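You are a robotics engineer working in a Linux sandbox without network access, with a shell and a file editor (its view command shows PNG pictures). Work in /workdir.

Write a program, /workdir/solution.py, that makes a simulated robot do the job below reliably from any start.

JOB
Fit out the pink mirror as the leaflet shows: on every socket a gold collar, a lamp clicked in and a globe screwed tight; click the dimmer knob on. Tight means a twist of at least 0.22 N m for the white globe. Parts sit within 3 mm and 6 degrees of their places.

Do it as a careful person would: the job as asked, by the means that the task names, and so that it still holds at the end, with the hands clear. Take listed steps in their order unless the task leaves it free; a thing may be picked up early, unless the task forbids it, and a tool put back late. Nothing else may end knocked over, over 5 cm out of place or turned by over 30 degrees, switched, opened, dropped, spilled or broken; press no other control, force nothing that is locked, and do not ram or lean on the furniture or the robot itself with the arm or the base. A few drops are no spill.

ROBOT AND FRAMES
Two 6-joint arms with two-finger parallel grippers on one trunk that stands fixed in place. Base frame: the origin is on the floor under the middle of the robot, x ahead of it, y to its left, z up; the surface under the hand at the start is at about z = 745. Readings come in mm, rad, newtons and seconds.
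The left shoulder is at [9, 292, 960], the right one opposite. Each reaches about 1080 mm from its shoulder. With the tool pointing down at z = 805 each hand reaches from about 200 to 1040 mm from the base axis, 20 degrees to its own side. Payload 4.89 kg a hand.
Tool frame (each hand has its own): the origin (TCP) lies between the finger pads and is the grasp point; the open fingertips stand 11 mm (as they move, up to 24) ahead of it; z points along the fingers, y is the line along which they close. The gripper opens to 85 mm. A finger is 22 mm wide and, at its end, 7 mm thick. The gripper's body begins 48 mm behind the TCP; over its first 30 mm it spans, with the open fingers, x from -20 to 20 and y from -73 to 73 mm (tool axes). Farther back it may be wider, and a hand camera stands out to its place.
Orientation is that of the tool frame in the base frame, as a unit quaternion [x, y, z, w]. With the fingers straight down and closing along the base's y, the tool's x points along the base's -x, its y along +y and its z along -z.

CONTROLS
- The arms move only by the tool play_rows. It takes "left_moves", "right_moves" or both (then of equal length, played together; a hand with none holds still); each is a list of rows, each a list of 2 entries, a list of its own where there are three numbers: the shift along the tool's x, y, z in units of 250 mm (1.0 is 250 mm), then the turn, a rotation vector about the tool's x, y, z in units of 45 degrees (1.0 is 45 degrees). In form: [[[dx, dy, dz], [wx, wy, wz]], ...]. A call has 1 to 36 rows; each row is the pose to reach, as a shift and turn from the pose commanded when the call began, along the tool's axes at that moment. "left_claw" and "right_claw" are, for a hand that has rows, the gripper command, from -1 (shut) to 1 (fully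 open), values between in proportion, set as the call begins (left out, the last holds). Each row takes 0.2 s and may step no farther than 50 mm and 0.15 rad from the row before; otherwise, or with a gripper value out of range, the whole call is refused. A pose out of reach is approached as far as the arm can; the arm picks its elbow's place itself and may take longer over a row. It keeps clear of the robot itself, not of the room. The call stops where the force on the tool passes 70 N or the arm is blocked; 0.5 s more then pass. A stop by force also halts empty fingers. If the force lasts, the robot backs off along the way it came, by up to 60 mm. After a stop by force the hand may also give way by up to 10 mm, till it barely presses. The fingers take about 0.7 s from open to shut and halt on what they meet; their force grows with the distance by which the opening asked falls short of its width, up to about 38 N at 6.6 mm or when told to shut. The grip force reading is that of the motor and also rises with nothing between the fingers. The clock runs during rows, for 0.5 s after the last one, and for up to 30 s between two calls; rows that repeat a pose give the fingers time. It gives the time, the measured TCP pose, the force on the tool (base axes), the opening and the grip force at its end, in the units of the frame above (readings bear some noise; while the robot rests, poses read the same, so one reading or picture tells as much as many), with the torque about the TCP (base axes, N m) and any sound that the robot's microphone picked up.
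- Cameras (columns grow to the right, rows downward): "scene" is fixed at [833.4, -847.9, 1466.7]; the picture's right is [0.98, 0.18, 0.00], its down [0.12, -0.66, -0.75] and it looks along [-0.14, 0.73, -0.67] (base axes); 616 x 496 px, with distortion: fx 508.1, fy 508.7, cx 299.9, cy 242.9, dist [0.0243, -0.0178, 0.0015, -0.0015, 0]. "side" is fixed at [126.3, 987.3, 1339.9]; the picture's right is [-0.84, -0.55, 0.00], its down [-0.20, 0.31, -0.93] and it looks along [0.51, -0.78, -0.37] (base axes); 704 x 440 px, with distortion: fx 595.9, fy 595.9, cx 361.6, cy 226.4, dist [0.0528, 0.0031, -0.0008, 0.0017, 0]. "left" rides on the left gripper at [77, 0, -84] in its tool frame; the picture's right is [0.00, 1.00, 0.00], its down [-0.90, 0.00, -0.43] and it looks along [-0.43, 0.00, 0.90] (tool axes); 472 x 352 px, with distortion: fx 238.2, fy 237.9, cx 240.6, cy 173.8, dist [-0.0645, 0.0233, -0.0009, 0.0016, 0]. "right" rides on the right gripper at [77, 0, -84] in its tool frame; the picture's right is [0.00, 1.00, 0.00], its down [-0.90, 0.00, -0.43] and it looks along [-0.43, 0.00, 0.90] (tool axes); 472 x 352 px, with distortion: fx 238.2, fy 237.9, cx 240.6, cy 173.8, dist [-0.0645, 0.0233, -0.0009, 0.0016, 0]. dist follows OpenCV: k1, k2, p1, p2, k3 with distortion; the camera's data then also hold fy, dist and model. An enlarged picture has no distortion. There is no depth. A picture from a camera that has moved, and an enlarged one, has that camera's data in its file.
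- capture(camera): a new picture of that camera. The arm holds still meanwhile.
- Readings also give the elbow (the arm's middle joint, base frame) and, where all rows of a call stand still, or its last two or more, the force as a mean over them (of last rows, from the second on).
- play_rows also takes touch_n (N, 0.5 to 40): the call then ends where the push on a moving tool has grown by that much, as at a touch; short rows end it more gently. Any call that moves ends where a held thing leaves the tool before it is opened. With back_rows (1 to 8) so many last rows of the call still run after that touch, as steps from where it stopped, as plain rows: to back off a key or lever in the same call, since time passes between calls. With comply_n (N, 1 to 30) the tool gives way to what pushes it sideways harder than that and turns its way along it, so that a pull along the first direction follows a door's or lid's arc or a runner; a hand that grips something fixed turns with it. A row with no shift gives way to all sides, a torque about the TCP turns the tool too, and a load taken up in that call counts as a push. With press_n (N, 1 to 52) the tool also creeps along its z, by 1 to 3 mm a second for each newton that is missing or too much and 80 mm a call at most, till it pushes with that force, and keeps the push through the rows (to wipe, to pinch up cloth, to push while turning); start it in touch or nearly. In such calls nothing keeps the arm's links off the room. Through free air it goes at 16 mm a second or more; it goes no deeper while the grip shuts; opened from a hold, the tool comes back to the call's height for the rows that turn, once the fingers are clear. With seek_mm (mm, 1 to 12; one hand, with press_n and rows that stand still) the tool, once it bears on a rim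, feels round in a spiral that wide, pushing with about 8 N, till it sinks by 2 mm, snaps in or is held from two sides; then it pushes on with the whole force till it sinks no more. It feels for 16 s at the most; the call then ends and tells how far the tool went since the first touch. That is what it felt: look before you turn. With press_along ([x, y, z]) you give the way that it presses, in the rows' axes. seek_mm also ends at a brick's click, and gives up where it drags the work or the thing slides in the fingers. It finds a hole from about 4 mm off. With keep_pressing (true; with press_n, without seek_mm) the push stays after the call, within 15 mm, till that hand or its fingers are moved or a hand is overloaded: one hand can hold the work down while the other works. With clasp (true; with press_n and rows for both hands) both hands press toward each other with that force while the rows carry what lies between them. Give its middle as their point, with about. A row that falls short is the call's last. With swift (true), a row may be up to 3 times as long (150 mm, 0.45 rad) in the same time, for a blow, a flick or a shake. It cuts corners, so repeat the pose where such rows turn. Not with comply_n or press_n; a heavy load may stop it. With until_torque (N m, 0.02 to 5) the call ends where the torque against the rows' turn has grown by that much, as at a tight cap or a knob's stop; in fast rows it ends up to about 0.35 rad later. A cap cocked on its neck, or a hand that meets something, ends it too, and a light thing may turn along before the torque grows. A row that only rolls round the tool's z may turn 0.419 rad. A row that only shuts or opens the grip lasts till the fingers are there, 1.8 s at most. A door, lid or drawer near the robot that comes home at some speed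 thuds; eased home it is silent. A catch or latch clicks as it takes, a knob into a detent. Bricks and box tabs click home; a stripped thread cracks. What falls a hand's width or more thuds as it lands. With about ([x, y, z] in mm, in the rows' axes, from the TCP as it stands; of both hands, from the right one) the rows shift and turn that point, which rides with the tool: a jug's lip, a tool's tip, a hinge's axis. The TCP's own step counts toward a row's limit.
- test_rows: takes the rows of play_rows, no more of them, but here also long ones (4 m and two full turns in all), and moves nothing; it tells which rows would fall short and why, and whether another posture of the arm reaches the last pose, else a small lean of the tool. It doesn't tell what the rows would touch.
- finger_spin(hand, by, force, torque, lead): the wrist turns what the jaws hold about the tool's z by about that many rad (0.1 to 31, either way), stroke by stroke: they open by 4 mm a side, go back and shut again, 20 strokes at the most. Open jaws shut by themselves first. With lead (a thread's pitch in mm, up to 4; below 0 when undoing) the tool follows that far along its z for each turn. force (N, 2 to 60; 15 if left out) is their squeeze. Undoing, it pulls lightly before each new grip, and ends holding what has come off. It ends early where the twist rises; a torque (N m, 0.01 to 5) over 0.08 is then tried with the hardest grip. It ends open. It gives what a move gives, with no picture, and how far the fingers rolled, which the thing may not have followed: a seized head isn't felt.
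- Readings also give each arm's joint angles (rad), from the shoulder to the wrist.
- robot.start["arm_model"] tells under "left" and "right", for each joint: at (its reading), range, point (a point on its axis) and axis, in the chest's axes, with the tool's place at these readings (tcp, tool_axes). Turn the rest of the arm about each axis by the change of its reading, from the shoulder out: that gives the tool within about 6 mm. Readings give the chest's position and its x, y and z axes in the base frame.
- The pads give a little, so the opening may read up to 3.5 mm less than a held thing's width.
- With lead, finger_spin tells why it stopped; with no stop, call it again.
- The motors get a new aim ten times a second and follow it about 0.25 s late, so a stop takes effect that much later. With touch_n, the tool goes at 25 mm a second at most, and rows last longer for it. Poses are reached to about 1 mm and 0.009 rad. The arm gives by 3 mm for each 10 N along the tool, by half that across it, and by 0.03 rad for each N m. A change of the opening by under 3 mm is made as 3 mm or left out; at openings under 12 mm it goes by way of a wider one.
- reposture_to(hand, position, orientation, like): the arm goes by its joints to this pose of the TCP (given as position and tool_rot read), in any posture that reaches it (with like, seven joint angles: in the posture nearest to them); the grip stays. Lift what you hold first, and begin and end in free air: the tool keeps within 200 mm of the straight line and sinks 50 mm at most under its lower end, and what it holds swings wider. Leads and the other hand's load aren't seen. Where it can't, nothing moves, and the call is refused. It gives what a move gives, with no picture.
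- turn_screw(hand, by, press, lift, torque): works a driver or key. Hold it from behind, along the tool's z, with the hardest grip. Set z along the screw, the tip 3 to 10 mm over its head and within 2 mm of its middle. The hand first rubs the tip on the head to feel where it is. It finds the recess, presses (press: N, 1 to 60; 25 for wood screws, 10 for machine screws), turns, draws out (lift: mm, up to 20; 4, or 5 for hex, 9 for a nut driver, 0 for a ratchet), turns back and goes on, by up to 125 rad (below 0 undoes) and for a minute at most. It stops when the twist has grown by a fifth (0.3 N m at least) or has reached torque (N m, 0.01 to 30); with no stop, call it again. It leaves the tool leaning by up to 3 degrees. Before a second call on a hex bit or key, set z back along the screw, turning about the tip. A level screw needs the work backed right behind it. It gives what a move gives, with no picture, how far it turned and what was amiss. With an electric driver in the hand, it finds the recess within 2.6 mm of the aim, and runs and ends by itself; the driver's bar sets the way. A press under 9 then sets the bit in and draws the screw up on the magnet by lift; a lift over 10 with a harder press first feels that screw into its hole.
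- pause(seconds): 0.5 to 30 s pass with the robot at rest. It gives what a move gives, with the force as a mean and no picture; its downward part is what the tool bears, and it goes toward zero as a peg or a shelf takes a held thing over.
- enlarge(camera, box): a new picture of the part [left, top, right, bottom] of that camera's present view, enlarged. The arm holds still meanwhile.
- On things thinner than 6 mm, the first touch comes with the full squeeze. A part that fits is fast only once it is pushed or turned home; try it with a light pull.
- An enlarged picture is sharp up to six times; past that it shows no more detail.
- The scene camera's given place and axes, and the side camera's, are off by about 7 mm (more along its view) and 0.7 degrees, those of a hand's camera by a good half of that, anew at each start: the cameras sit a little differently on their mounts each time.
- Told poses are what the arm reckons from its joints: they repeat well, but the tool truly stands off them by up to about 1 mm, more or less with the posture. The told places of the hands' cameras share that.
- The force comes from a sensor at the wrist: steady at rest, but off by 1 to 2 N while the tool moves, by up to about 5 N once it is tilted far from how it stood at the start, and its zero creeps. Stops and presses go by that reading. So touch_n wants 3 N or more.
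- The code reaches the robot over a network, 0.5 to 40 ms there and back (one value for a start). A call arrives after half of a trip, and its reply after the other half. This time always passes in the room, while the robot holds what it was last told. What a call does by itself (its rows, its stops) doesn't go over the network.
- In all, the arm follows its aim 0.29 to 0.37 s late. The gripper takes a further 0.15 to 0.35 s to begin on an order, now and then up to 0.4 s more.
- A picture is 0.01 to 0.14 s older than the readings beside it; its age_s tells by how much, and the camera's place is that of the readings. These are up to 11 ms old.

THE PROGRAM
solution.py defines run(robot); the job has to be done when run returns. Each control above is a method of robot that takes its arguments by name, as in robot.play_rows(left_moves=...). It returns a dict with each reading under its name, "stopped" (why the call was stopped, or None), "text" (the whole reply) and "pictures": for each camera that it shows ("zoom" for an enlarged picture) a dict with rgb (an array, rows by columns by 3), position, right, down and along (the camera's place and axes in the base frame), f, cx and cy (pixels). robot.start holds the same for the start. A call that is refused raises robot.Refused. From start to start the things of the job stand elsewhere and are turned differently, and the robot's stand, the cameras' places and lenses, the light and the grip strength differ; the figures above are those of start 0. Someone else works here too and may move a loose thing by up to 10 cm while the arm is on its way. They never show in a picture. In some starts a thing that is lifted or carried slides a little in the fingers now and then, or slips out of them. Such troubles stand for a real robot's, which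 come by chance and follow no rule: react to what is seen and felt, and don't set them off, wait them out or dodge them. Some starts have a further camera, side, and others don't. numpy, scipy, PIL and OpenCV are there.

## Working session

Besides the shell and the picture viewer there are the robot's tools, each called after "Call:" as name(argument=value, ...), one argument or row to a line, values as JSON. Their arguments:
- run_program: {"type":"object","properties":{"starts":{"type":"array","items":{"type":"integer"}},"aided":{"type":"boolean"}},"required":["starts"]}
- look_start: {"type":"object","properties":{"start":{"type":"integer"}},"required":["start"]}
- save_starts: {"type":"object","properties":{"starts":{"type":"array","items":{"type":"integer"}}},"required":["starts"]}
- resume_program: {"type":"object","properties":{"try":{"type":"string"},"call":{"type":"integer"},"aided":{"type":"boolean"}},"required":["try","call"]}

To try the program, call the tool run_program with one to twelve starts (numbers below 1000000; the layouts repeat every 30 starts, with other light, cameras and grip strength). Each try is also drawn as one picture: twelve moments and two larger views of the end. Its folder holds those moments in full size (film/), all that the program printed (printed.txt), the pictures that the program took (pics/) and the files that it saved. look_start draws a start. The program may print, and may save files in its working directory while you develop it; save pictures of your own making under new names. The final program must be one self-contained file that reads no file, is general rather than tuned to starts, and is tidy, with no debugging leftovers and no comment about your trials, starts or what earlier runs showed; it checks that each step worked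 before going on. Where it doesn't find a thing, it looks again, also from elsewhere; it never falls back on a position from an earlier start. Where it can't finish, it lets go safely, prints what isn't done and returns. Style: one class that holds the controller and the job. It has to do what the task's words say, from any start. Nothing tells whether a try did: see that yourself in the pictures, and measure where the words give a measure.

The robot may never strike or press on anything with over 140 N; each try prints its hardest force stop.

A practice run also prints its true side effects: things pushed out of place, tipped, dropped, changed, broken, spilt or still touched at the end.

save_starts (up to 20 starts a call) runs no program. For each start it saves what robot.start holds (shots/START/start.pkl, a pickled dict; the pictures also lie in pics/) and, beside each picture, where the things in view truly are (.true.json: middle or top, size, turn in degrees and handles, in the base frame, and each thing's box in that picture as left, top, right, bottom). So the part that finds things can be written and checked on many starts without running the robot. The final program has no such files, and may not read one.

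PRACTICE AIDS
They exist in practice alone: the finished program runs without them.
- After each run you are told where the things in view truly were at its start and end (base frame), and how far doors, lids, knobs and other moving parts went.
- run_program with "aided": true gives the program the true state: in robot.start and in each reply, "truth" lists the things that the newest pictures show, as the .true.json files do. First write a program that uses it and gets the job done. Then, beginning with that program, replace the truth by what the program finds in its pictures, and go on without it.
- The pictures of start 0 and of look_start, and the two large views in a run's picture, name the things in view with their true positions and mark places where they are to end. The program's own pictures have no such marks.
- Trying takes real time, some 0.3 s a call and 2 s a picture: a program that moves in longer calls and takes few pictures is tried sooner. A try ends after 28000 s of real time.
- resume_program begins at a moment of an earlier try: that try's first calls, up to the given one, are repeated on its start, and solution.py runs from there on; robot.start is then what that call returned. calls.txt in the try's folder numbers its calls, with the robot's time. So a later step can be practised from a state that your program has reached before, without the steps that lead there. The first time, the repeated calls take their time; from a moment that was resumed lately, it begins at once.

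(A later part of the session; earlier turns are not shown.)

```bash
cd /workdir; sed -n 1,420p src/b_work.py
```

```text
    # ------------------------------------------------------------ planning

    def seat(self, kind, place):
        return Record(p=np.r_[self.post(place).p[:2], self.level + HOME[kind]], R=self.mirror.R)

    def relief(self, thing, half):
        """A map in cells of 1 mm of how high everything else stands round a thing."""
        ground = thing.core + square(half, 2 * half + 1)
        heights = self.floor(ground).astype(np.float32)
        clouds = [self.post(place).p + STUMP for place in range(len(POSTS))]
        clouds += [placed(self.seat(kind, place), SKINS[kind])
                   for kind, places in self.fitted.items() for place in places]
        for other in self.things:
            if other is not thing:
                clouds.append(placed(other, SKINS[other.kind]))
                if other.kind == "lamp" and other.R[2, 2] > 0.9:
                    clouds.append(other.p + 1.3 * STUMP)
        cloud = np.vstack(clouds)
        cells = np.rint(cloud[:, :2] - ground[0, 0, :2]).astype(int)
        keep = ((cells >= 0) & (cells <= 2 * half)).all(1)
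        np.maximum.at(heights, tuple(cells[keep].T), cloud[keep, 2])
        return heights

    def grips(self, thing, half=130):
        """Each hand's best grip on a thing for each use, weighed by how near it comes to others."""
        grips, heights = ways_to_grip(thing.kind, thing.R[:, 2]), self.relief(thing, half)
        points = np.array([thing.p + grip.offset + hand_outline(grip.width, grip.opening) @ grip.R.T
                           for grip in grips])
        cells = np.clip(np.rint(points[..., :2] - thing.core[:2]).astype(int) + half, 0, 2 * half)
        costs = np.array([grip.cost for grip in grips]) + 200 * self.in_leaflet(points, 6).any(1)
        for margin, air, penalty, per_mm in ((1, 0.6, 25, 5), (2, 0.9, 4, 0), (4, 0.9, 1.5, 0)):
            wider = cv2.dilate(heights, cv2.getStructuringElement(cv2.MORPH_ELLIPSE, (2 * margin + 1,) * 2))
            depth = (wider[cells[..., 0], cells[..., 1]] + air - points[..., 2]).max(1)
            costs += (depth > 0) * (penalty + per_mm * depth)
        best = []
        for hand in HANDS:
            outward, uses, too_far = self.outward(hand, thing.core), set(), set()
            if not self.reaches(hand, thing.core + UP * 60, frame(0.7 * outward - UP, -outward)):
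                continue
            turned = costs + 0.3 * np.array([grip.R[:, 0] @ outward for grip in grips])
            for index in np.argsort(turned):
                grip = Record(**vars(grips[index]), hand=hand, thing=thing, p=thing.p + grips[index].offset)
                if turned[index] > 150 or len(uses) == 2:
                    break
                if grip.use not in uses and grip.R.tobytes() not in too_far:
                    grip.way = grip.R[:, 2] if grip.use == "fit" else -UP
                    if self.reaches(hand, grip.p - grip.way * 50, grip.R):
                        grip.cost = turned[index]
                        best.append(grip)
                        uses.add(grip.use)
                    else:
                        too_far.add(grip.R.tobytes())
        return best

    def serves(self, hand, place, beyond=0.0):
        """Whether this hand can work upright on a place of the mirror."""
        top = self.post(place).p
        above = np.r_[top[:2], self.level + CLEAR["globe"] + 43] + self.outward(hand, top) * beyond
        return self.reaches(hand, above, self.downward(hand, top))

    def choose(self, things, places):
        """The best grip on any of these things, with the place that its part is to go to.

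        Its place is None if the part must first be set down elsewhere.
        """
        served = {hand: [place for place in places if self.serves(hand, place)] for hand in HANDS}
        options = [grip for thing in things for grip in self.grips(thing)]
        if not options:
            for thing in things:
                thing.failures += 2
            raise RuntimeError(f"no {things[0].kind} can be reached")
        for grip in options:
            grip.fitter = OTHER[grip.hand] if grip.use == "pass" else grip.hand
            grip.place = None
            if grip.use != "shift" and served[grip.fitter]:
                grip.place = max(served[grip.fitter], key=lambda place: (
                    place not in served[OTHER[grip.fitter]], self.post(place).p[0]))

        def cost(grip):
            thing = grip.thing
            if grip.place is None:
                detour = 20 + 20 * (thing.kind == "lamp" and grip.use == "fit")
            else:
                rivals = sum(other.fitter == grip.fitter and other.place is not None for other in options)
                detour = 0.7 * rivals - 4 * (grip.place not in served[OTHER[grip.fitter]])
            return (grip.cost + detour + 12 * thing.failures + 100 * max(0, 0.45 - thing.quality)
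                    - 40 * within(thing.core, self.mirror))

        return min(options, key=cost)

    def free_spots(self, near):
        """Level, open spots that both hands reach, the handiest first."""
        front = self.mat.half[0] + 70
        spots = placed(self.mat, lattice(np.arange(-front, 60, 10), np.arange(-400, 401, 10)).reshape(-1, 3))
        spots[:, 2] = self.floor(spots, 32)
        good = (spots[:, 2] == self.floor(spots, -32)) & ~within(spots, self.mirror, 60)
        for hand in HANDS:
            good &= apart(spots, self.arms[hand].pivots[0]) < 860
        room = np.min([apart(spots, thing.core) - RADIUS[thing.kind] for thing in self.things]
                      + [np.full(len(spots), 60.0)], 0)
        cost = apart(spots, near) + 8 * (self.level - spots[:, 2]) + 30 * (60 - room)
        return spots[good][np.argsort(cost[good])]

    # ------------------------------------------------------------ handling

    def part(self, hand):
        """The pose of the part in this hand."""
        return compose(self.pose(hand), self.held[hand])

    def tool_for(self, hand, origin, R):
        """The pose of the tool, turned like R, that has the held part's origin at this point."""
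        return Record(p=origin - R @ self.held[hand].p, R=R)

    def close_on(self, hand, kind, pose, width):
        """Shut the fingers on a part that has this pose and should be this wide."""
        self.set_grip(hand, 0)
        if abs(self.width(hand) - width) > 4:
            raise RuntimeError(f"the {hand} hand did not get the {kind}")
        part = relative(self.pose(hand), pose)
        return Record(p=part.p, R=part.R, kind=kind, width=self.width(hand))

    def check_hold(self, hand):
        if abs(self.width(hand) - self.held[hand].width) > 4.5:
            raise RuntimeError(f"the {self.held[hand].kind} is no longer properly held")

    def let_go(self, hand, back=45.0):
        """Open a little and back off along the fingers."""
        self.held[hand] = None
        self.set_grip(hand, max(self.width(hand) + 13, 32))
        self.aim[hand] = self.pose(hand)
        goal = shifted(self.aim[hand], -self.aim[hand].R[:, 2] * back)
        self.move(hand, self.nearest(hand, goal.p, goal.R), rest=1)

    def pick(self, grip):
        hand, thing, shape = grip.hand, grip.thing, SHAPES[grip.thing.kind]
        self.travel(hand, shifted(grip, -grip.way * 48), grip.opening, rest=2)
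        seen = fit(shape, [self.look(hand, thing.core, 50)], *scatter(thing, square(2, 3)), (2, 1, 0.6),
                   (0.02, 0.02, 30, 3000, 3000, 300))
        shift = (placed(seen, UP * shape.core) - thing.core) * [1, 1, 0]
        if seen.quality < 0.25 or np.linalg.norm(shift) > 4:
            raise RuntimeError(f"the {thing.kind} is not where it was")
        if self.feel(hand, grip.way * 48 + shift, 5):
            if np.linalg.norm(self.pose(hand).p - grip.p - shift) > 2.5:
                raise RuntimeError(f"the fingers met something beside the {thing.kind}")
            self.slide(hand, -grip.way * 0.6)
        part = self.held[hand] = self.close_on(hand, thing.kind, shifted(thing, shift), grip.width)
        middle = np.clip((relative(self.pose(hand), grip).p - part.p) @ part.R[:, 2], 0, shape.core)
        part.p[1] = -part.R[1, 2] * (shape.core if shape.ball else middle)
        self.things = [other for other in self.things if other is not thing]
        self.move(hand, shifted(self.aim[hand], UP * 45))
        self.check_hold(hand)

    def set_down(self, hand):
        """Lay the held part on a free spot, the way that it would rest."""
        part, spots = self.held[hand], self.free_spots(self.pose(hand).p)
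        for _ in range(3):
            if not len(spots):
                break
            place, R = spots[0], self.downward(hand, spots[0])
            axis = R @ part.R[:, 2]
            resting = UP if axis[2] > 0.7 else unit(axis * [1, 1, 0]) + UP * 0.14 * (part.kind == "globe")
            turn = swing(axis, resting)
            R = rot(turn / max(1, np.linalg.norm(turn) / 0.65)) @ R
            points = np.vstack([placed(part, SKINS[part.kind]), hand_outline(round(part.width), round(part.width))])
            goal = Record(p=place - R @ placed(part, UP * SHAPES[part.kind].core), R=R)
            goal.p[2] = place[2] - (points @ R[2]).min()
            self.travel(hand, shifted(goal, UP * 45))
            if self.feel(hand, -UP * 52, 5) and self.pose(hand).p[2] < goal.p[2] + 7:
                thing = self.part(hand)
                thing.kind, thing.core = part.kind, placed(thing, UP * SHAPES[part.kind].core)
                thing.quality, thing.failures = 0.6, 0
                self.things.append(thing)
                self.slide(hand, UP * 0.5)
                return self.let_go(hand)
            spots = spots[apart(spots, place) > 70]
        raise RuntimeError(f"there is no free spot for the {part.kind}")

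    def meeting(self, side_hand, spread):
        """Where two hands meet, and the two directions, this far apart, in which they point there."""
        point = np.array([max(420, self.mirror.p[0] - 175), 0, self.level + 135])
        lean = SIDE[side_hand] * spread / 2
        return point, *(np.array([0, way * np.sin(lean), -np.cos(lean)]) for way in (-1, 1))

    def see_held(self, hand, cameras, shifts, tilts, hold=(0.02, 0.02, 0.02, 2, 2, 2)):
        """Measure anew how the part lies in a hand, and return the cameras' views.

        The search starts from these shifts along the tool's x and z and tilts between the pads.
        """
        held, part, axes = self.held[hand], self.part(hand), self.pose(hand).R
        shape = UNTINTED[held.kind]
        core = placed(part, UP * shape.core)
        views = [self.look(camera, core - part.R[:, 2] * 5, 1.2 * RADIUS[held.kind] + 24) for camera in cameras]
        p, R = scatter(Record(p=core, R=part.R), np.array(shifts) @ axes.T[::2], np.outer(tilts, axes[:, 1]))
        seen = fit(shape, views, p - R[:, :, 2] * shape.core, R, (3.5, 2, 1, 0.5), hold)
        if seen.quality < 0.25:
            raise RuntimeError(f"the {held.kind} is not seen in the {hand} hand")
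        vars(held).update(vars(relative(self.pose(hand), seen)))
        return views

    def gauge(self, hand):
        """Measure the part in a hand with both cameras, and return the other camera's view."""
        shifts = lattice([0, 4, -4], [0, 4, -4])[..., :2].reshape(-1, 2)
        return self.see_held(hand, [hand, OTHER[hand]], shifts, [0, 0.25, -0.25])[1]

    def gauge_for_fitting(self, hand):
        """Measure a part that is held along its axis, and find which way a lamp's blade faces."""
        view = self.gauge(hand)
        if self.held[hand].kind == "lamp":
            lamp = self.part(hand)
            blade = fit(BLADED_LAMP, [view], *scatter(lamp, 0 * UP, np.outer(turns(18) / 2, lamp.R[:, 2])),
                        (1.2, 0.7, 0.4, 0.4), (0.3, 0.3, 0.3, 30, 30, 30))
            self.held[hand].R = self.pose(hand).R.T @ frame(lamp.R[:, 2], blade.R[:, 0])

    def has_slid(self, hand):
        """Measure the part with the hand's own camera, and tell whether it has moved in the fingers."""
        part = self.held[hand]
        before = Record(p=part.p, R=part.R)
        tilts = [0] if part.kind in ("lamp", "globe") else [0, 0.15, -0.15, 0.35, -0.35]
        self.see_held(hand, [hand], [(0, 0), (3, 0), (-3, 0)], tilts,
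                      (0.02, 0.02, 10 if part.kind == "lamp" else 0.02, 200, 200, 1e6))
        return np.linalg.norm((part.p - before.p)[::2]) > 2.2 or angle(part.R[:, 2], before.R[:, 2]) > 0.07

    def show(self, hand):
        """Hold a part that is gripped along its axis up to the other hand's camera."""
        viewer = OTHER[hand]
        point, toward, across = self.meeting(viewer, np.pi / 2)
        self.travel(hand, self.tool_for(hand, point, frame(across, [-1, 0, 0]) @ spin(self.variation())))
        self.move(viewer, *self.route(viewer, Record(p=point - toward * 55, R=frame(toward, across))),
                  opening=85, rest=3)
        self.check_hold(hand)
        self.gauge_for_fitting(hand)

    def hand_over(self, giver):
        """Let the other hand take the part from its top, along its axis."""
        taker, part = OTHER[giver], self.held[giver]
        point, toward, across = self.meeting(giver, angle(UP, -part.R[:, 2]))
        width, depth, opening = {"lamp": (13.5, 37.3, 30), "globe": (44, 40, 62)}.get(part.kind, (25, 33, 40))
        self.travel(giver, self.tool_for(giver, point, frame(toward, across) @ frame(UP, -part.R[:, 2]).T))
        self.check_hold(giver)
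        standby = Record(p=point - across * (depth + 55), R=frame(across, [-1, 0, 0]))
        self.move(taker, *self.route(taker, standby), opening=opening, rest=3)
        self.check_hold(giver)
        self.gauge(giver)
        if part.kind != "globe":
            edges = lattice([-11, 11], [0]).reshape(-1, 3) + UP * [[[fingertip(part.width)]], [[part.p[2] - 22]]]
            depth = max(depth, ((edges - part.p) @ part.R[:, 2]).max() + 1.5 + fingertip(width))
        if not 1.3 < angle(UP, -part.R[:, 2]) < 2.3 or depth > 44:
            raise RuntimeError(f"the {part.kind} lies badly in the {giver} hand")
        seen = self.part(giver)
        self.settle(taker, Record(p=placed(seen, UP * depth), R=frame(-seen.R[:, 2], [-1, 0, 0])))
        self.held[taker] = self.close_on(taker, part.kind, seen, width)
        self.held[giver] = None
        self.set_grip(giver, part.width + 20)
        self.move(giver, shifted(self.aim[giver], -toward * (45 if part.kind == "globe" else 30)),
                  opening=85, rest=2)
        self.check_hold(taker)
        self.gauge_for_fitting(taker)

    # ------------------------------------------------------------ fitting

    def upright(self, hand, R):
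        """The turn of the tool next to R with the held part upright and a blade along its slot."""
        part = self.held[hand]
        R = rot(swing(R @ part.R[:, 2], UP)) @ R
        if part.kind == "lamp":
            off = bearing(self.mirror.R[:, 1]) - bearing(R @ part.R[:, 0])
            R = spin((off + np.pi / 2) % np.pi - np.pi / 2) @ R
        return R

    def hover(self, hand, place, shape, rise=0.0):
        """Go over a place and return the middle of the shape that stands this high over its top."""
        for _ in range(2):
            post = shifted(self.post(place), UP * rise)
            R = self.downward(hand, post.p, 1.3 * (shape is LAMP_ON_SOCKET) + self.variation())
            R = self.upright(hand, R) if self.held[hand] else R
            self.travel(hand, self.nearest(hand, np.r_[post.p[:2], self.level + TRAVEL] - R[:, 0] * 20, R), rest=2)
            view = self.look(hand, placed(post, UP * shape.core), 36)
            seen = fit(shape, [view], *scatter(post, square(4, 5)), (1.5, 0.8, 0.4), FLAT)
            if seen.quality > 0.3 and apart(seen.p, post.p) < 7:
                self.mirror.p = self.mirror.p + (seen.p - post.p) * [0.5, 0.5, 0]
                return seen.p
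            self.relocate_mirror(hand)
            if not self.serves(hand, place):
                break
        raise RuntimeError("the place on the mirror was not found")

    def line_up(self, hand, place):
        """Bring the held part upright to just over its place, and return the middle of that."""
        part = self.held[hand]
        for _ in range(3):
            middle = self.hover(hand, place, {"globe": LAMP_ON_SOCKET, "knob": SHAFT}.get(part.kind, SOCKET))
            self.check_hold(hand)
            if not (self.has_slid(hand) and part.kind in ("lamp", "globe")):
                break
            self.show(hand)
        if angle(part.R[:, 2], -UP) > 0.45:
            raise RuntimeError(f"the {part.kind} has tipped in the fingers")
        R = self.upright(hand, self.aim[hand].R)
        goal = self.tool_for(hand, np.r_[middle[:2], self.level + CLEAR[part.kind]], R)
        self.settle(hand, self.nearest(hand, goal.p + UP * 8, R), goal)
        return middle

    def short_of_home(self, hand):
        return self.part(hand).p[2] - self.level - HOME[self.held[hand].kind]

    def lower(self, hand, step):
        """Let the held part down until it touches, and return how far it is then from home."""
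        self.feel(hand, -UP * (self.short_of_home(hand) + 3), step)
        return self.short_of_home(hand)

    def press(self, hand, force, **options):
        """Push the held part straight down, ease off again, and tell whether it clicked."""
        R = self.aim[hand].R
        reply = self.play(hand, [self.aim[hand]] * 12, press_n=force, press_along=(-UP @ R).tolist(), **options)
        give = max(0, reply[hand + "_wrist_force"][2]) / 4.0
        self.aim[hand] = Record(p=self.pose(hand).p - UP * give, R=R)
        self.slide(hand, UP * give)
        return any(sound in reply["text"].partition("heard")[2] for sound in ("snap", "click"))

    def is_on(self, hand, kind, middle):
        """Whether the camera sees a part at home on the place with this middle."""
        shape, home = SHAPES[kind], Record(p=np.r_[middle[:2], self.level + HOME[kind]], R=np.eye(3))
        view = self.look(hand, placed(home, UP * shape.core), RADIUS[kind] + 25)
        seen = fit(shape, [view], *scatter(home, square(2, 3)), (2, 1, 0.6), FLAT)
        return seen.quality > 0.28 and apart(seen.p, middle) < 2.5

    def seat_collar(self, hand, place):
        middle = self.line_up(hand, place)
        if self.lower(hand, 5) > 4:
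            self.press(hand, 8, seek_mm=4)
            if self.lower(hand, 5) > 4:
                return False
        self.let_go(hand)
        if not self.is_on(hand, "collar", middle):
            raise RuntimeError("the collar does not sit on its socket")
        self.fitted["collar"].add(place)
        return True

    def click_in(self, hand, place):
        """Press a lamp or the knob home. If no click is heard, try it with a light pull."""
        self.line_up(hand, place)
        self.lower(hand, 2)
        clicked = self.press(hand, 25) or self.press(hand, 32, seek_mm=3)
        if not clicked:
            height = self.pose(hand).p[2]
            clicked = (self.short_of_home(hand) < 2.5 and self.feel(hand, UP * 7, 1)
                       and self.pose(hand).p[2] < height + 2)
        if clicked:
            self.fitted[self.held[hand].kind].add(place)
            self.let_go(hand)
        return clicked

    def set_globe_on(self, hand, place):
        middle = self.line_up(hand, place)
        if self.lower(hand, 5) > 9:
            self.press(hand, 8, seek_mm=4)
            if self.lower(hand, 2) > 9:
                return False
        self.held[hand] = None
        self.fitted["globe"].add(place)
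        self.slack_globes.add(place)
        self.screw_tight(hand, place, middle)
        return True

    def wrist_room(self, hand):
        """How far the wrist can still roll clockwise, as seen from above."""
        return WRIST - self.arms[hand].sense * self.now[hand + "_joint angles"][6]

    def roll(self, hand, by, step, rest=0, **options):
        """Roll the tool clockwise about its own axis, following the thread."""
        count = int(abs(by) / step) + 1
        poses = [compose(self.aim[hand], Record(p=UP * PITCH * turn / (2 * np.pi), R=spin(turn)))
                 for turn in np.arange(1, count + 1) * by / count]
        return self.play(hand, poses + poses[-1:] * rest, **options)

    def regrip(self, hand, middle, squeeze):
        """Open, wind the wrist back and close again, upright and centred; tell if a globe is felt."""
        self.set_grip(hand, 56)
        self.move(hand, Record(p=np.r_[middle[:2], self.level + HOME["globe"] + 42],
                               R=frame(-UP, self.aim[hand].R[:, 0])))
        self.roll(hand, self.wrist_room(hand) - 2 * WRIST, 0.415)
        self.set_grip(hand, 44 - squeeze)
        return 41 < self.width(hand) < 48

    def tighten(self, hand):
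        """Turn on in small steps, and tell whether the globe withstood the twist that is wanted."""
        twist = 0.0
        for _ in range(10):
            if self.wrist_room(hand) < 0:
                break
            twist = self.roll(hand, 0.1 if 0 < twist < 0.2 else 0.05, 0.04, rest=1)[hand + "_torque"][2]
            if twist > TIGHT:
                return True
        return False

    def screw_tight(self, hand, place, middle):
        """Screw down a globe that sits on its socket. A light grip bounds the twist on it."""
        squeeze, tight = 5.5, False
        for stroke in range(8):
            if not self.regrip(hand, middle, squeeze):
                self.fitted["globe"].discard(place)
                self.slack_globes.discard(place)
                raise RuntimeError("the globe is not on its socket")
            if self.roll(hand, self.wrist_room(hand), 0.415 if stroke < 3 else 0.2, until_torque=0.2)["stopped"]:
                tight = self.tighten(hand)
                if tight:
                    break
            squeeze += 1.5 * (stroke > 2)
        self.let_go(hand)
        if not (tight and self.is_on(hand, "globe", middle)):
            raise RuntimeError("the globe is not screwed home")
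        self.slack_globes.discard(place)

    def install(self, hand, place):
        kind = self.held[hand].kind
        attempt = {"collar": self.seat_collar, "globe": self.set_globe_on}.get(kind, self.click_in)
        for _ in range(3):
            if attempt(hand, place):
                return
```

```bash
cd /workdir; sed -n 420,530p src/b_work.py; cat src/c_run.py src/dev.py src/d_full.py src/d_a.py build.py ed.py lg.sh dv.py
```

```text
                return
            self.mishaps += 1
            self.move(hand, shifted(self.aim[hand], UP * 45))
            if kind in ("lamp", "globe"):
                self.show(hand)
        raise RuntimeError(f"the {kind} did not go home")

    # ------------------------------------------------------------ the job

    def pull_mirror(self, far):
        """Draw the mirror 20 mm nearer, by the socket opposite a place that is out of reach."""
        self.pulls += 1
        away = self.outward(self.hand_for(self.post(far).p), self.post(far).p)
        top = min((self.post(place).p for place in range(6)), key=lambda top: unit(top - self.mirror.p) @ away)
        hand = self.hand_for(top)
        self.travel(hand, Record(p=top + UP * 65, R=self.downward(hand, top)), 70)
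        if self.feel(hand, -UP * 50, 5):
            raise RuntimeError("the fingers met something beside the socket")
        self.set_grip(hand, 0)
        self.slide(hand, unit((top - self.mirror.p) * [1, 1, 0]) * 21, 2, touch_n=35)
        self.let_go(hand, 60)
        self.relocate_mirror(hand)

    def fit_one(self, kind):
        """Fit one more part of a kind, or move one to where it can be fitted from."""
        places = self.vacant(kind)
        for place in places + list(self.slack_globes):
            hands = [hand for hand in HANDS if self.serves(hand, place)]
            if not hands and self.pulls < 2:
                return self.pull_mirror(place)
            if hands and place in self.slack_globes:
                middle = self.hover(hands[0], place, SHAPES["globe"], HOME["globe"] - SOCKET_TOP + 2)
                return self.screw_tight(hands[0], place, middle)
        if not any(thing.failures < 3 for thing in self.loose(kind)):
            self.search(kind, self.mirror.p)
        if not self.loose(kind):
            raise RuntimeError(f"no {kind} was found")
        grip = self.choose(self.loose(kind), places)
        wanted = grip.thing.core
        grip.thing.failures += 1
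        there = [thing for thing in self.close_up(grip.hand, wanted)
                 if thing.kind == kind and apart(thing.core, wanted) < 30]
        if not there:
            raise RuntimeError(f"the {kind} is no longer there")
        grip = self.choose(there, places)
        self.pick(grip)
        if grip.place is None:
            return self.set_down(grip.hand)
        if grip.use == "pass":
            self.hand_over(grip.hand)
        elif kind == "lamp":
            self.show(grip.hand)
        self.install(grip.fitter, grip.place)

    def free_hands(self):
        """Set down what the hands still hold, open them and draw them back."""
        for hand in sorted(HANDS, key=lambda hand: self.held[hand] is not None):
            self.aim[hand] = self.pose(hand)
            if self.held[hand] and self.width(hand) > 6:
                try:
                    self.set_down(hand)
                    continue
                except RuntimeError as trouble:
                    print(f"Letting go: {trouble}")
            if self.held[hand] or self.aim[hand].p[2] < self.level + TRAVEL + 20:
                self.let_go(hand)

    def attempt(self, step, *arguments):
        """Take a step, and tell whether it went without a mishap."""
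        try:
            step(*arguments)
            return True
        except (RuntimeError, self.robot.Refused) as trouble:
            print(f"Mishap: {trouble}")
            self.mishaps += 1
            return False

    def fit_all(self, kind):
        """Fit every part of a kind, and tell whether that succeeded."""
        for _ in range(4 * len(PLACES[kind]) + 6):
            if not self.attempt(self.fit_one, kind):
                near = min((self.pose(hand).p for hand in HANDS), key=lambda p: abs(p[1]))
                self.attempt(self.free_hands)
                if len(self.loose(kind)) < len(self.vacant(kind)):
                    self.attempt(self.search, kind, near)
            if not self.vacant(kind) and not self.slack_globes:
                return True
        return False

    def work(self):
        prepared = False
        for _ in range(3):
            prepared = self.attempt(self.prepare)
            if prepared:
                break
            self.attempt(self.free_hands)
        done = prepared and all(self.fit_all(kind) for kind in PLACES)
        for hand in HANDS:
            self.attempt(self.park, hand)
        if done:
            print("The mirror is fitted out.")
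        else:
            missing = ", ".join(f"{len(self.vacant(kind))} {kind}(s)" for kind in PLACES)
            print(f"Not done: {missing} still to fit, {len(self.slack_globes)} globe(s) not tight.")


def run(robot):
    MirrorFitter(robot).work()


# ================================================================ DEV ONLY
import pickle, time, copy, sys, os, glob, traceback
np.set_printoptions(precision=1, suppress=True, linewidth=200)
LOG = open('log.txt', 'w', buffering=1)
class Spy:
    def __init__(s, robot):
        s.r = robot; s.start = robot.start; s.Refused = robot.Refused; s.n = 0; s.t = robot.start['t']; s.real = 0; s.truth = robot.start.get('truth')
    def __getattr__(s, name):
        def f(**kw):
            t0 = time.time(); r = getattr(s.r, name)(**kw); s.n += 1; s.real += time.time() - t0
            s.t = r.get('t', s.t); s.truth = r.get('truth', s.truth)
            if name not in ('enlarge', 'capture'):
                h = 'left' if 'left_moves' in kw or kw.get('hand') == 'left' else 'right'
                extra = [l for l in r['text'].split('\n') if l != r['stopped'] and not l.startswith(('t:', 'left_', 'right_', 'chest', 'left joints', 'right joints'))]
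                fr = sys._getframe(1); st = []
                while fr and fr.f_code.co_name not in ('fit_one', 'run', 'work', 'g'):
                    if fr.f_code.co_name not in ('call', 'play', 'g', 'move', 'slide'): st.append(fr.f_code.co_name)
                    fr = fr.f_back
                opts = ' '.join('%s=%s' % (k.replace('left_', '').replace('right_', ''), round(v, 2) if isinstance(v, float) else v) for k, v in kw.items() if 'moves' not in k and k != 'press_along')
                LOG.write('  #%d t%.1f r%.1f %s %s n%d %s p%s F%s T%s w%s/%.0f q%.2f %s %s\n' % (s.n, s.t, time.time() - t0, '<'.join(st[:2]), h[0], len(kw.get(h + '_moves', [])), opts, r[h + '_position'], r[h + '_wrist_force'], r[h + '_torque'][2], r[h + '_width'], r[h + '_gripper_force'], r[h + '_joint angles'][6], (r['stopped'] or '')[:75].replace('stopped in ', '').replace(' hand): the', ')'), extra or ''))
            return r
        return f
os.makedirs('dbg', exist_ok=True); os.makedirs('ck', exist_ok=True)
_fit = fit; SPY = []; NF = [0]
def slim(v):
    return dict(jpg=cv2.imencode('.jpg', v.picture['rgb'], [cv2.IMWRITE_JPEG_QUALITY, 97, cv2.IMWRITE_JPEG_SAMPLING_FACTOR, cv2.IMWRITE_JPEG_SAMPLING_FACTOR_444])[1], eye=v.eye, axes=v.axes, focus=v.focus, centre=v.centre, white=v.white, clear=cv2.imencode('.png', v.clear)[1])
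_develop = develop
def develop(view, white):
    view.white = white; return _develop(view, white)
def fit(shape, views, p, R, reaches, *hold):
    r = _fit(shape, views, p, R, reaches, *hold); who = sys._getframe(1).f_code.co_name
    if who not in ('recognise', 'adjust_camera', 'find_mirror'):
        name = [k for k, v in dict(SHAPES, BLADED_LAMP=BLADED_LAMP, SOCKET=SOCKET, LAMP_ON_SOCKET=LAMP_ON_SOCKET, SHAFT=SHAFT, GLASS=GLASS).items() if v is shape]; name = (name + [k for k, v in UNTINTED.items() if v is shape] + ['?'])[0]
        NF[0] += 1; p0 = np.reshape(p, (-1, 3)).mean(0); R0 = np.reshape(R, (-1, 3, 3))[0]
        LOG.write('  FIT%d %s %s q%.2f d%s tilt%.1f\n' % (NF[0], who, name, r.quality, r.p - p0, np.degrees(angle(r.R[:, 2], R0[:, 2]))))
        pickle.dump(dict(who=who, name=name, views=[slim(v) for v in views], p=p, R=R, reaches=reaches, hold=hold, r=r), open('dbg/%d.pkl' % NF[0], 'wb'))
    return r
def tilt(R): return np.degrees(angle(R[:, 2], UP))
class Dev(MirrorFitter):
    def note(s, *a): LOG.write('@t%.0f r%.0f ' % (s.robot.t, time.time() - s.T0) + ' '.join(map(str, a)) + '\n')
    def save(s):
        pickle.dump({k: v for k, v in vars(s).items() if k not in ('robot', 'T0')}, open('ck/%.1f.pkl' % s.now['t'], 'wb'))
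    def take_stock(s, views, centre, half):
        new = super().take_stock(views, centre, half); NF[0] += 1
        pickle.dump(dict(who='stock', views=[slim(v) for v in views], centre=centre, half=half, things=new, level=s.level, mat=s.mat, mirror=s.mirror, fitted=s.fitted), open('dbg/%d.pkl' % NF[0], 'wb'))
        LOG.write('  STOCK%d ' % NF[0] + '; '.join('%s%s %.0f q%.2f' % (t.kind[0], t.core.round().astype(int), tilt(t.R), t.quality) for t in new) + '\n')
        return new
    def fit_one(s, kind):
        s.save(); s.note('fit_one', kind, 'vacant', s.vacant(kind), 'known', len(s.loose(kind)), 'ck %.1f' % s.now['t'])
        super().fit_one(kind)
    def pick(s, g):
        s.note('pick', g.thing.kind, g.thing.core, 'tilt %.0f' % tilt(g.thing.R), g.hand, g.use, 'cost %.1f lean %.0f open %.0f' % (g.cost, 180 - tilt(g.R), g.opening), 'place', g.place); super().pick(g); s.inhand(g.hand)
    def inhand(s, h): s.note('held', h, s.held[h].p, 'axis', (s.held[h].R[:, 2] * 57.3), 'blade %.0f' % np.degrees(bearing(s.held[h].R[:, 0])))
    def gauge_for_fitting(s, h): super().gauge_for_fitting(h); s.inhand(h)
    def has_slid(s, h):
        r = super().has_slid(h); s.inhand(h)
        if r: s.note('SLID')
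        return r
    def attempt(s, step, *a):
        def g():
            try: step(*a)
            except Exception as e: s.note('TROUBLE', type(e).__name__, e); raise
        return super().attempt(g)
    def line_up(s, h, place):
        m = super().line_up(h, place); s.note('middle', m, 'off', m - s.post(place).p); return m
    def short_of_home(s, h):
        d = super().short_of_home(h); LOG.write('  short %.1f\n' % d); return d
    def install(s, h, place):
        s.save(); s.note('install', h, place, 'ck %.1f' % s.now['t']); super().install(h, place); s.note('DONE')
    def calibrate(s, h):
        super().calibrate(h); s.note('cal', h, s.arms[h].mount[:3], np.degrees(s.arms[h].mount[3:]), s.level, s.mirror.p, np.degrees(bearing(s.mirror.R[:, 0])))
def make(robot, src=None):
    spy = Spy(robot)
    if 'arm_model' in robot.start: j = Dev(spy)
    else:
        j = Dev.__new__(Dev); j.robot = spy
        f = min(glob.glob(f'/workdir/runs/{src}/ck/*.pkl'), key=lambda f: abs(float(os.path.basename(f)[:-4]) - robot.start['t']))
        print('resume', f, robot.start['t']); vars(j).update(pickle.load(open(f, 'rb')))
    j.T0 = time.time(); return j
def run(robot):
    j = make(robot); j.work(); print('sim', j.now['t'], 'real', round(time.time() - j.T0), 'mishaps', j.mishaps)
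class Exp(Dev):
    off = 1
    def prepare(s):
        super().prepare()
        far = sorted(range(6), key=lambda k: -min(apart(s.post(k).p, s.arms[h].pivots[0]) for h in HANDS))
        left = max(range(6), key=lambda k: s.post(k).p[1])
        for k in ('collar', 'lamp', 'globe'): PLACES[k] = [far[0], left if left != far[0] else far[1]]
        s.note('places', PLACES)
    def hover(s, hand, place, shape, rise=0.0):
        m = super().hover(hand, place, shape, rise)
        if s.off and s.held[hand] and s.held[hand].kind == 'lamp':
            s.off = 0; m = m + s.mirror.R[:, 0] * 2.2; s.note('OFFSET TEST')
        return m
def run(robot):
    j = make(robot); j.__class__ = Exp; j.work(); print(j.fitted, j.slack_globes, j.now['t'], time.time() - j.T0)
    for n, place in enumerate(j.fitted['globe']):
        h = [h for h in HANDS if j.serves(h, place)][0]
        m = j.hover(h, place, SHAPES['globe'], HOME['globe'] - SOCKET_TOP)
        j.regrip(h, m, 12); j.note('TORQUE TEST', n)
        if n == 0: j.set_grip(h, 56); j.roll(h, 1.0, 0.4); j.set_grip(h, 32)
        for k in range(12):
            r = j.roll(h, 0.05 if n else -0.05, 0.06, rest=1)
            if 'heard' in r['text'] or abs(r[h + '_torque'][2]) > 1.1: break
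        j.let_go(h)
import sys
parts=['a_head','b_job','b_work']+sys.argv[1:]
open('/workdir/solution.py','w').write(''.join(open(f'/workdir/src/{p}.py').read() for p in parts))
H,J,W,D='src/a_head.py','src/b_job.py','src/b_work.py','src/dev.py'
def sub(path, old, new):
    s=open(path).read()
    assert s.count(old)==1, (path, s.count(old), old[:70])
    open(path,'w').write(s.replace(old,new))
#!/bin/bash
# lg.sh RUN from_t to_t [extra grep -v]
awk -v a=$2 -v b=$3 '{ if (match($0,/t[0-9]+\.?[0-9]* r/)) { t=substr($0,RSTART+1,RLENGTH-3)+0 } if (t>=a && t<=b) print }' runs/$1/log.txt | grep -v "${4:-ZZZZ}" | sed 's/ r[0-9.]* / /; s/force on the tool changed.*as/touch/; s/torque grew by.*com/TORQUE/; s/, / /g; s/  */ /g' | cut -c1-${W:-200}
"""dv.py run n1 n2 ... : montage of debug fits"""
import sys; sys.path.insert(0,'/workdir')
from t_det import *
import sol_t
def load(run,n):
    d=pickle.load(open(f'/workdir/runs/{run}/dbg/{n}.pkl','rb')); V=[]
    for v in d['views']:
        V.append(develop(Record(eye=v['eye'],axes=v['axes'],focus=v['focus'],centre=v['centre'],picture=dict(rgb=cv2.imdecode(v['jpg'],1))),v['white']))
        if 'clear' in v: V[-1].clear=cv2.imdecode(v['clear'],0)
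    d['V']=V; return d
def shape_of(n): return SHAPES.get(n) or getattr(sol_t,n)
def pics(d,n,r=None):
    out=[]
    for v in d['V']:
        im=v.picture['rgb'][:,:,::-1].copy()
        if d['who']=='stock':
            for t in d['things']: draw(im,v,t.kind,t)
        else: draw(im,v,'x',r or d['r'],shape_of(d['name']))
        cv2.putText(im,f"{n} {d['who']}",(4,16),0,.55,(0,255,255),1,cv2.LINE_AA); out.append(im)
    return out
if __name__=='__main__':
    ims=[]
    for a in sys.argv[2:]:
        for n in (range(int(a.split('-')[0]),int(a.split('-')[1])+1) if '-' in a else [int(a)]): ims+=pics(load(sys.argv[1],n),n)
    mont(ims,'v/a.png',min(4,len(ims)) if len(ims)<=12 else 5,1 if len(ims)<=12 else .8)
```

```bash
cd /workdir; grep '^@' runs/015_start33/log.txt | cut -c1-170 | head -150; ls runs
```

```text
@t27 r36 cal left [-1.4 -2.7  0.5] [-0.2  0.1  0.1] 753.7 [655.9 -39.  753.7] 0.3179825546220672
@t50 r67 cal right [-0.9  2.1 -3.4] [0.2 0.3 0.2] 753.7 [654.3 -40.2 753.7] -0.05060277378851654
@t84 r109 fit_one collar vacant [0, 1, 2, 3, 4, 5] known 6 ck 83.8
@t92 r118 pick collar [683.2 170.5 759.8] tilt 0 right fit cost -0.3 lean 0 open 54 place 0
@t100 r129 held right [ 0.1  0.  23.8] axis [ -0.1  -0.1 -57.3] blade -135
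@t100 r129 install right 0 ck 100.0
@t102 r133 held right [ 0.1  0.4 23.5] axis [ -0.3   0.1 -57.3] blade -135
@t104 r135 middle [732.3  74.9 803.7] off [-0.1  0.1  0. ]
@t108 r143 DONE
@t108 r143 fit_one collar vacant [1, 2, 3, 4, 5] known 5 ck 108.2
@t119 r154 pick collar [779.9 162.  760.6] tilt 0 left fit cost -0.3 lean 0 open 54 place 1
@t127 r165 held left [ 1.1  0.  25.1] axis [ -0.4  -0.1 -57.3] blade 165
@t127 r165 install left 1 ck 126.9
@t130 r171 held left [ 0.7  0.7 25.8] axis [ -0.2  -0.  -57.3] blade 165
@t133 r176 middle [ 733.4 -153.9  803.7] off [0.6 0.6 0. ]
@t137 r184 DONE
@t137 r184 fit_one collar vacant [2, 3, 4, 5] known 4 ck 137.1
@t143 r190 pick collar [811.  337.7 760. ] tilt 0 left fit cost -0.3 lean 0 open 54 place 2
@t151 r202 held left [ 0.2  0.  22.5] axis [  0.5  -0.2 -57.3] blade 180
@t151 r202 install left 2 ck 150.7
@t154 r208 held left [ 0.3  0.2 23.1] axis [  0.8  -0.1 -57.3] blade 180
@t155 r210 middle [655.3  75.6 803.7] off [0.1 0.  0. ]
@t160 r220 DONE
@t160 r220 fit_one collar vacant [3, 4, 5] known 3 ck 160.0
@t165 r227 pick collar [823.3 240.3 757.9] tilt 0 left fit cost 1.2 lean 0 open 54 place 3
@t173 r238 held left [ 0.1  0.  25.5] axis [ -0.3  -0.2 -57.3] blade 165
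@t173 r238 install left 3 ck 173.1
@t176 r244 held left [ 0.6  0.5 24.5] axis [  0.3  -0.4 -57.3] blade 165
@t178 r246 middle [ 655.3 -154.   803.7] off [0.2 0.2 0. ]
@t183 r254 DONE
@t183 r254 fit_one collar vacant [4, 5] known 2 ck 182.7
@t188 r260 pick collar [673.1 317.8 760.1] tilt 0 left fit cost -0.3 lean 0 open 54 place 4
@t196 r271 held left [-2.2  0.  23.9] axis [  0.3  -0.  -57.3] blade 165
@t196 r271 install left 4 ck 195.8
@t198 r277 held left [-3.1  0.7 24.9] axis [  0.3   0.3 -57.3] blade 165
@t200 r280 middle [577.2  75.9 803.7] off [-0.  0.  0.]
@t205 r290 DONE
@t205 r290 fit_one collar vacant [5] known 1 ck 204.9
@t209 r296 pick collar [741.3 239.7 759.6] tilt 0 left fit cost -0.3 lean 0 open 54 place 5
@t217 r307 held left [-0.4  0.  23.5] axis [  0.1  -0.1 -57.3] blade 165
@t217 r307 install left 5 ck 217.0
@t220 r313 held left [ 0.1  0.8 23.9] axis [  0.2  -0.2 -57.3] blade 165
@t222 r316 middle [ 577.2 -154.   803.7] off [0.1 0.1 0. ]
@t227 r323 DONE
@t227 r323 fit_one lamp vacant [0, 1, 2, 3, 4, 5] known 6 ck 226.6
@t232 r329 pick lamp [625.1 305.9 783.2] tilt 0 left fit cost -0.3 lean 0 open 26 place 0
@t239 r338 held left [-0.3  0.  36.5] axis [ -0.1  -0.1 -57.3] blade 165
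@t246 r349 held left [-0.1  1.9 36.4] axis [ -1.9  -1.2 -57.3] blade 75
@t246 r349 install left 0 ck 245.8
@t252 r359 held left [ 0.5  1.3 36.5] axis [ -1.6  -1.2 -57.3] blade 75
@t253 r361 middle [732.9  75.8 803.7] off [-0.2 -0.   0. ]
@t262 r382 DONE
@t262 r382 fit_one lamp vacant [1, 2, 3, 4, 5] known 5 ck 261.5
@t272 r393 pick lamp [623.5 268.7 760.9] tilt 93 left shift cost 2.8 lean 0 open 48 place None
@t286 r407 held left [-0.8 10.4 17.2] axis [ -0.  -57.2   3. ] blade 88
@t295 r416 fit_one lamp vacant [1, 2, 3, 4, 5] known 4 ck 294.6
@t299 r421 pick lamp [543.1 379.8 751.1] tilt 94 left pass cost 0.3 lean 0 open 28 place 1
@t310 r432 held left [-0.1  0.  18.2] axis [-57.1  -0.    4.2] blade 8
@t322 r454 held right [ 0.  -1.5 36.7] axis [ -0.4  -1.  -57.3] blade -142
@t322 r454 install right 1 ck 322.4
@t329 r465 held right [-0.  -0.4 36.7] axis [  0.3  -0.8 -57.3] blade -142
@t332 r469 middle [ 732.5 -155.4  803.7] off [-0.2 -0.6  0. ]
@t340 r491 DONE
@t340 r491 fit_one lamp vacant [2, 3, 4, 5] known 3 ck 340.5
@t348 r499 pick lamp [473.2 250.9 750.1] tilt 94 left pass cost 2.1 lean 0 open 28 place 2
@t353 r504 TROUBLE RuntimeError the lamp is not where it was
@t361 r514 fit_one lamp vacant [2, 3, 4, 5] known 4 ck 361.4
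@t366 r520 pick lamp [473.4 250.5 750.6] tilt 93 left pass cost 2.2 lean 0 open 28 place 2
@t371 r525 TROUBLE RuntimeError the lamp is not where it was
@t373 r527 fit_one lamp vacant [2, 3, 4, 5] known 4 ck 373.4
@t383 r537 pick lamp [535.6 282.6 760.5] tilt 94 right shift cost 1.3 lean 0 open 28 place None
@t392 r548 held right [-20.2   0.   19. ] axis [57.1 -0.2  4.4] blade 175
@t400 r559 fit_one lamp vacant [2, 3, 4, 5] known 4 ck 400.1
@t410 r569 pick lamp [470.7 323.6 749.7] tilt 95 left pass cost 1.7 lean 0 open 28 place 2
@t414 r573 TROUBLE RuntimeError the lamp is not where it was
@t417 r575 fit_one lamp vacant [2, 3, 4, 5] known 4 ck 416.6
@t423 r582 pick lamp [470.2 324.1 752.9] tilt 106 left pass cost 0.8 lean 12 open 28 place 2
@t428 r587 TROUBLE RuntimeError the lamp is not where it was
@t430 r589 fit_one lamp vacant [2, 3, 4, 5] known 4 ck 430.1
@t436 r597 pick lamp [498.4 112.6 751.3] tilt 89 left shift cost 5.3 lean 0 open 48 place None
@t444 r606 held left [-5.8 -9.4 19.6] axis [ 0.  57.3 -1.3] blade 96
@t453 r618 fit_one lamp vacant [2, 3, 4, 5] known 4 ck 453.3
@t462 r627 pick lamp [472.5 100.6 751.5] tilt 92 right pass cost -0.1 lean 0 open 28 place 2
@t470 r636 held right [ 0.2  0.  18.6] axis [-57.3  -0.1   1.9] blade 19
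@t483 r656 held left [-0.4  2.3 38.4] axis [  0.5  -1.5 -57.3] blade 19
@t483 r656 install left 2 ck 482.6
@t490 r667 held left [-0.4  0.4 38.5] axis [  1.9  -0.9 -57.3] blade 19
@t491 r669 middle [655.4  75.9 803.7] off [0.2 0.3 0. ]
@t500 r688 DONE
@t500 r688 fit_one lamp vacant [3, 4, 5] known 3 ck 499.6
@t505 r695 pick lamp [470.4 323.3 752. ] tilt 94 left pass cost 0.1 lean 0 open 28 place 3
@t511 r700 TROUBLE RuntimeError the lamp is not where it was
@t514 r702 fit_one lamp vacant [3, 4, 5] known 3 ck 513.6
@t519 r709 pick lamp [473.4 251.2 751. ] tilt 95 left pass cost 0.6 lean 0 open 28 place 3
@t523 r713 TROUBLE RuntimeError the lamp is not where it was
@t525 r715 fit_one lamp vacant [3, 4, 5] known 3 ck 525.0
@t531 r721 pick lamp [627.9 350.7 753.6] tilt 126 left pass cost 2.4 lean 12 open 28 place 3
@t536 r726 TROUBLE RuntimeError the lamp is not where it was
@t538 r728 fit_one lamp vacant [3, 4, 5] known 3 ck 538.1
@t544 r735 pick lamp [628.3 350.9 753.3] tilt 129 left pass cost 2.6 lean 12 open 28 place 3
@t547 r738 TROUBLE RuntimeError the lamp is not where it was
@t550 r741 fit_one lamp vacant [3, 4, 5] known 3 ck 549.8
@t556 r748 pick lamp [627.9 351.1 753.8] tilt 127 left pass cost 2.5 lean 12 open 28 place 3
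@t562 r753 TROUBLE RuntimeError the lamp is not where it was
@t564 r755 fit_one lamp vacant [3, 4, 5] known 3 ck 564.2
@t645 r845 TROUBLE RuntimeError the lamp is no longer there
@t645 r845 fit_one lamp vacant [3, 4, 5] known 3 ck 645.3
@t724 r931 pick lamp [470.7 323.5 750.4] tilt 93 left pass cost 1.6 lean 0 open 28 place 3
@t730 r935 TROUBLE RuntimeError the lamp is not where it was
@t732 r937 fit_one lamp vacant [3, 4, 5] known 3 ck 732.0
@t751 r955 TROUBLE RuntimeError the lamp is no longer there
@t753 r957 fit_one lamp vacant [3, 4, 5] known 4 ck 753.4
@t758 r961 pick lamp [473.3 250.7 750.7] tilt 94 left pass cost 0.7 lean 0 open 28 place 3
@t763 r964 TROUBLE RuntimeError the lamp is not where it was
@t765 r966 fit_one lamp vacant [3, 4, 5] known 4 ck 765.4
@t772 r971 pick lamp [471.1 323.7 749.4] tilt 97 left pass cost 1.8 lean 0 open 28 place 3
@t778 r975 TROUBLE RuntimeError the lamp is not where it was
@t780 r976 fit_one lamp vacant [3, 4, 5] known 4 ck 780.2
@t785 r982 pick lamp [473.3 250.9 750.7] tilt 94 left pass cost 0.7 lean 0 open 28 place 3
@t789 r984 TROUBLE RuntimeError the lamp is not where it was
@t792 r986 fit_one lamp vacant [3, 4, 5] known 4 ck 791.8
@t798 r992 pick lamp [627.7 351.  754.4] tilt 126 left pass cost 2.1 lean 24 open 28 place 3
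@t808 r1000 held left [-0.2 -0.  17.7] axis [-56.    0.2  11.9] blade 10
@t825 r1021 held right [ 1.  -1.6 38. ] axis [ -1.1  -1.3 -57.3] blade 97
@t825 r1021 install right 3 ck 824.9
@t831 r1028 held right [ 1.7  0.6 38. ] axis [ -0.8  -0.  -57.3] blade 97
@t834 r1031 middle [ 654.4 -155.1  803.7] off [-0.3 -0.3  0. ]
@t842 r1044 DONE
@t842 r1044 fit_one lamp vacant [4, 5] known 3 ck 841.9
@t849 r1051 pick lamp [470.5 323.3 750. ] tilt 94 left pass cost 1.6 lean 0 open 28 place 4
@t854 r1054 TROUBLE RuntimeError the lamp is not where it was
@t857 r1056 fit_one lamp vacant [4, 5] known 3 ck 856.8
@t864 r1063 pick lamp [473.3 250.6 750.7] tilt 94 left pass cost 0.6 lean 0 open 28 place 4
@t868 r1067 TROUBLE RuntimeError the lamp is not where it was
@t871 r1069 fit_one lamp vacant [4, 5] known 3 ck 871.1
@t875 r1073 TROUBLE RuntimeError the lamp is no longer there
@t875 r1073 fit_one lamp vacant [4, 5] known 2 ck 875.2
@t887 r1083 TROUBLE RuntimeError the lamp is no longer there
@t887 r1083 fit_one lamp vacant [4, 5] known 3 ck 886.8
@t896 r1090 TROUBLE RuntimeError the lamp is no longer there
@t896 r1090 fit_one lamp vacant [4, 5] known 2 ck 896.1
@t978 r1159 pick lamp [470.6 323.9 750.4] tilt 96 left pass cost 0.3 lean 0 open 28 place 4
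@t982 r1163 TROUBLE RuntimeError the lamp is not where it was
@t984 r1165 fit_one lamp vacant [4, 5] known 2 ck 984.3
@t998 r1181 TROUBLE RuntimeError the lamp is no longer there
@t1002 r1183 fit_one lamp vacant [4, 5] known 4 ck 1001.8
@t1005 r1187 TROUBLE RuntimeError the lamp is no longer there
003_start0
004_start0
004_start1
004_start10
004_start11
004_start2
004_start3
004_start4
004_start5
004_start6
004_start7
004_start8
004_start9
005_start0
006_start0
007_start0
008_start0
009_start0
010_start0
011_start0
012_start1
012_start2
013_start0
014_start2
015_start33
016_start36
```

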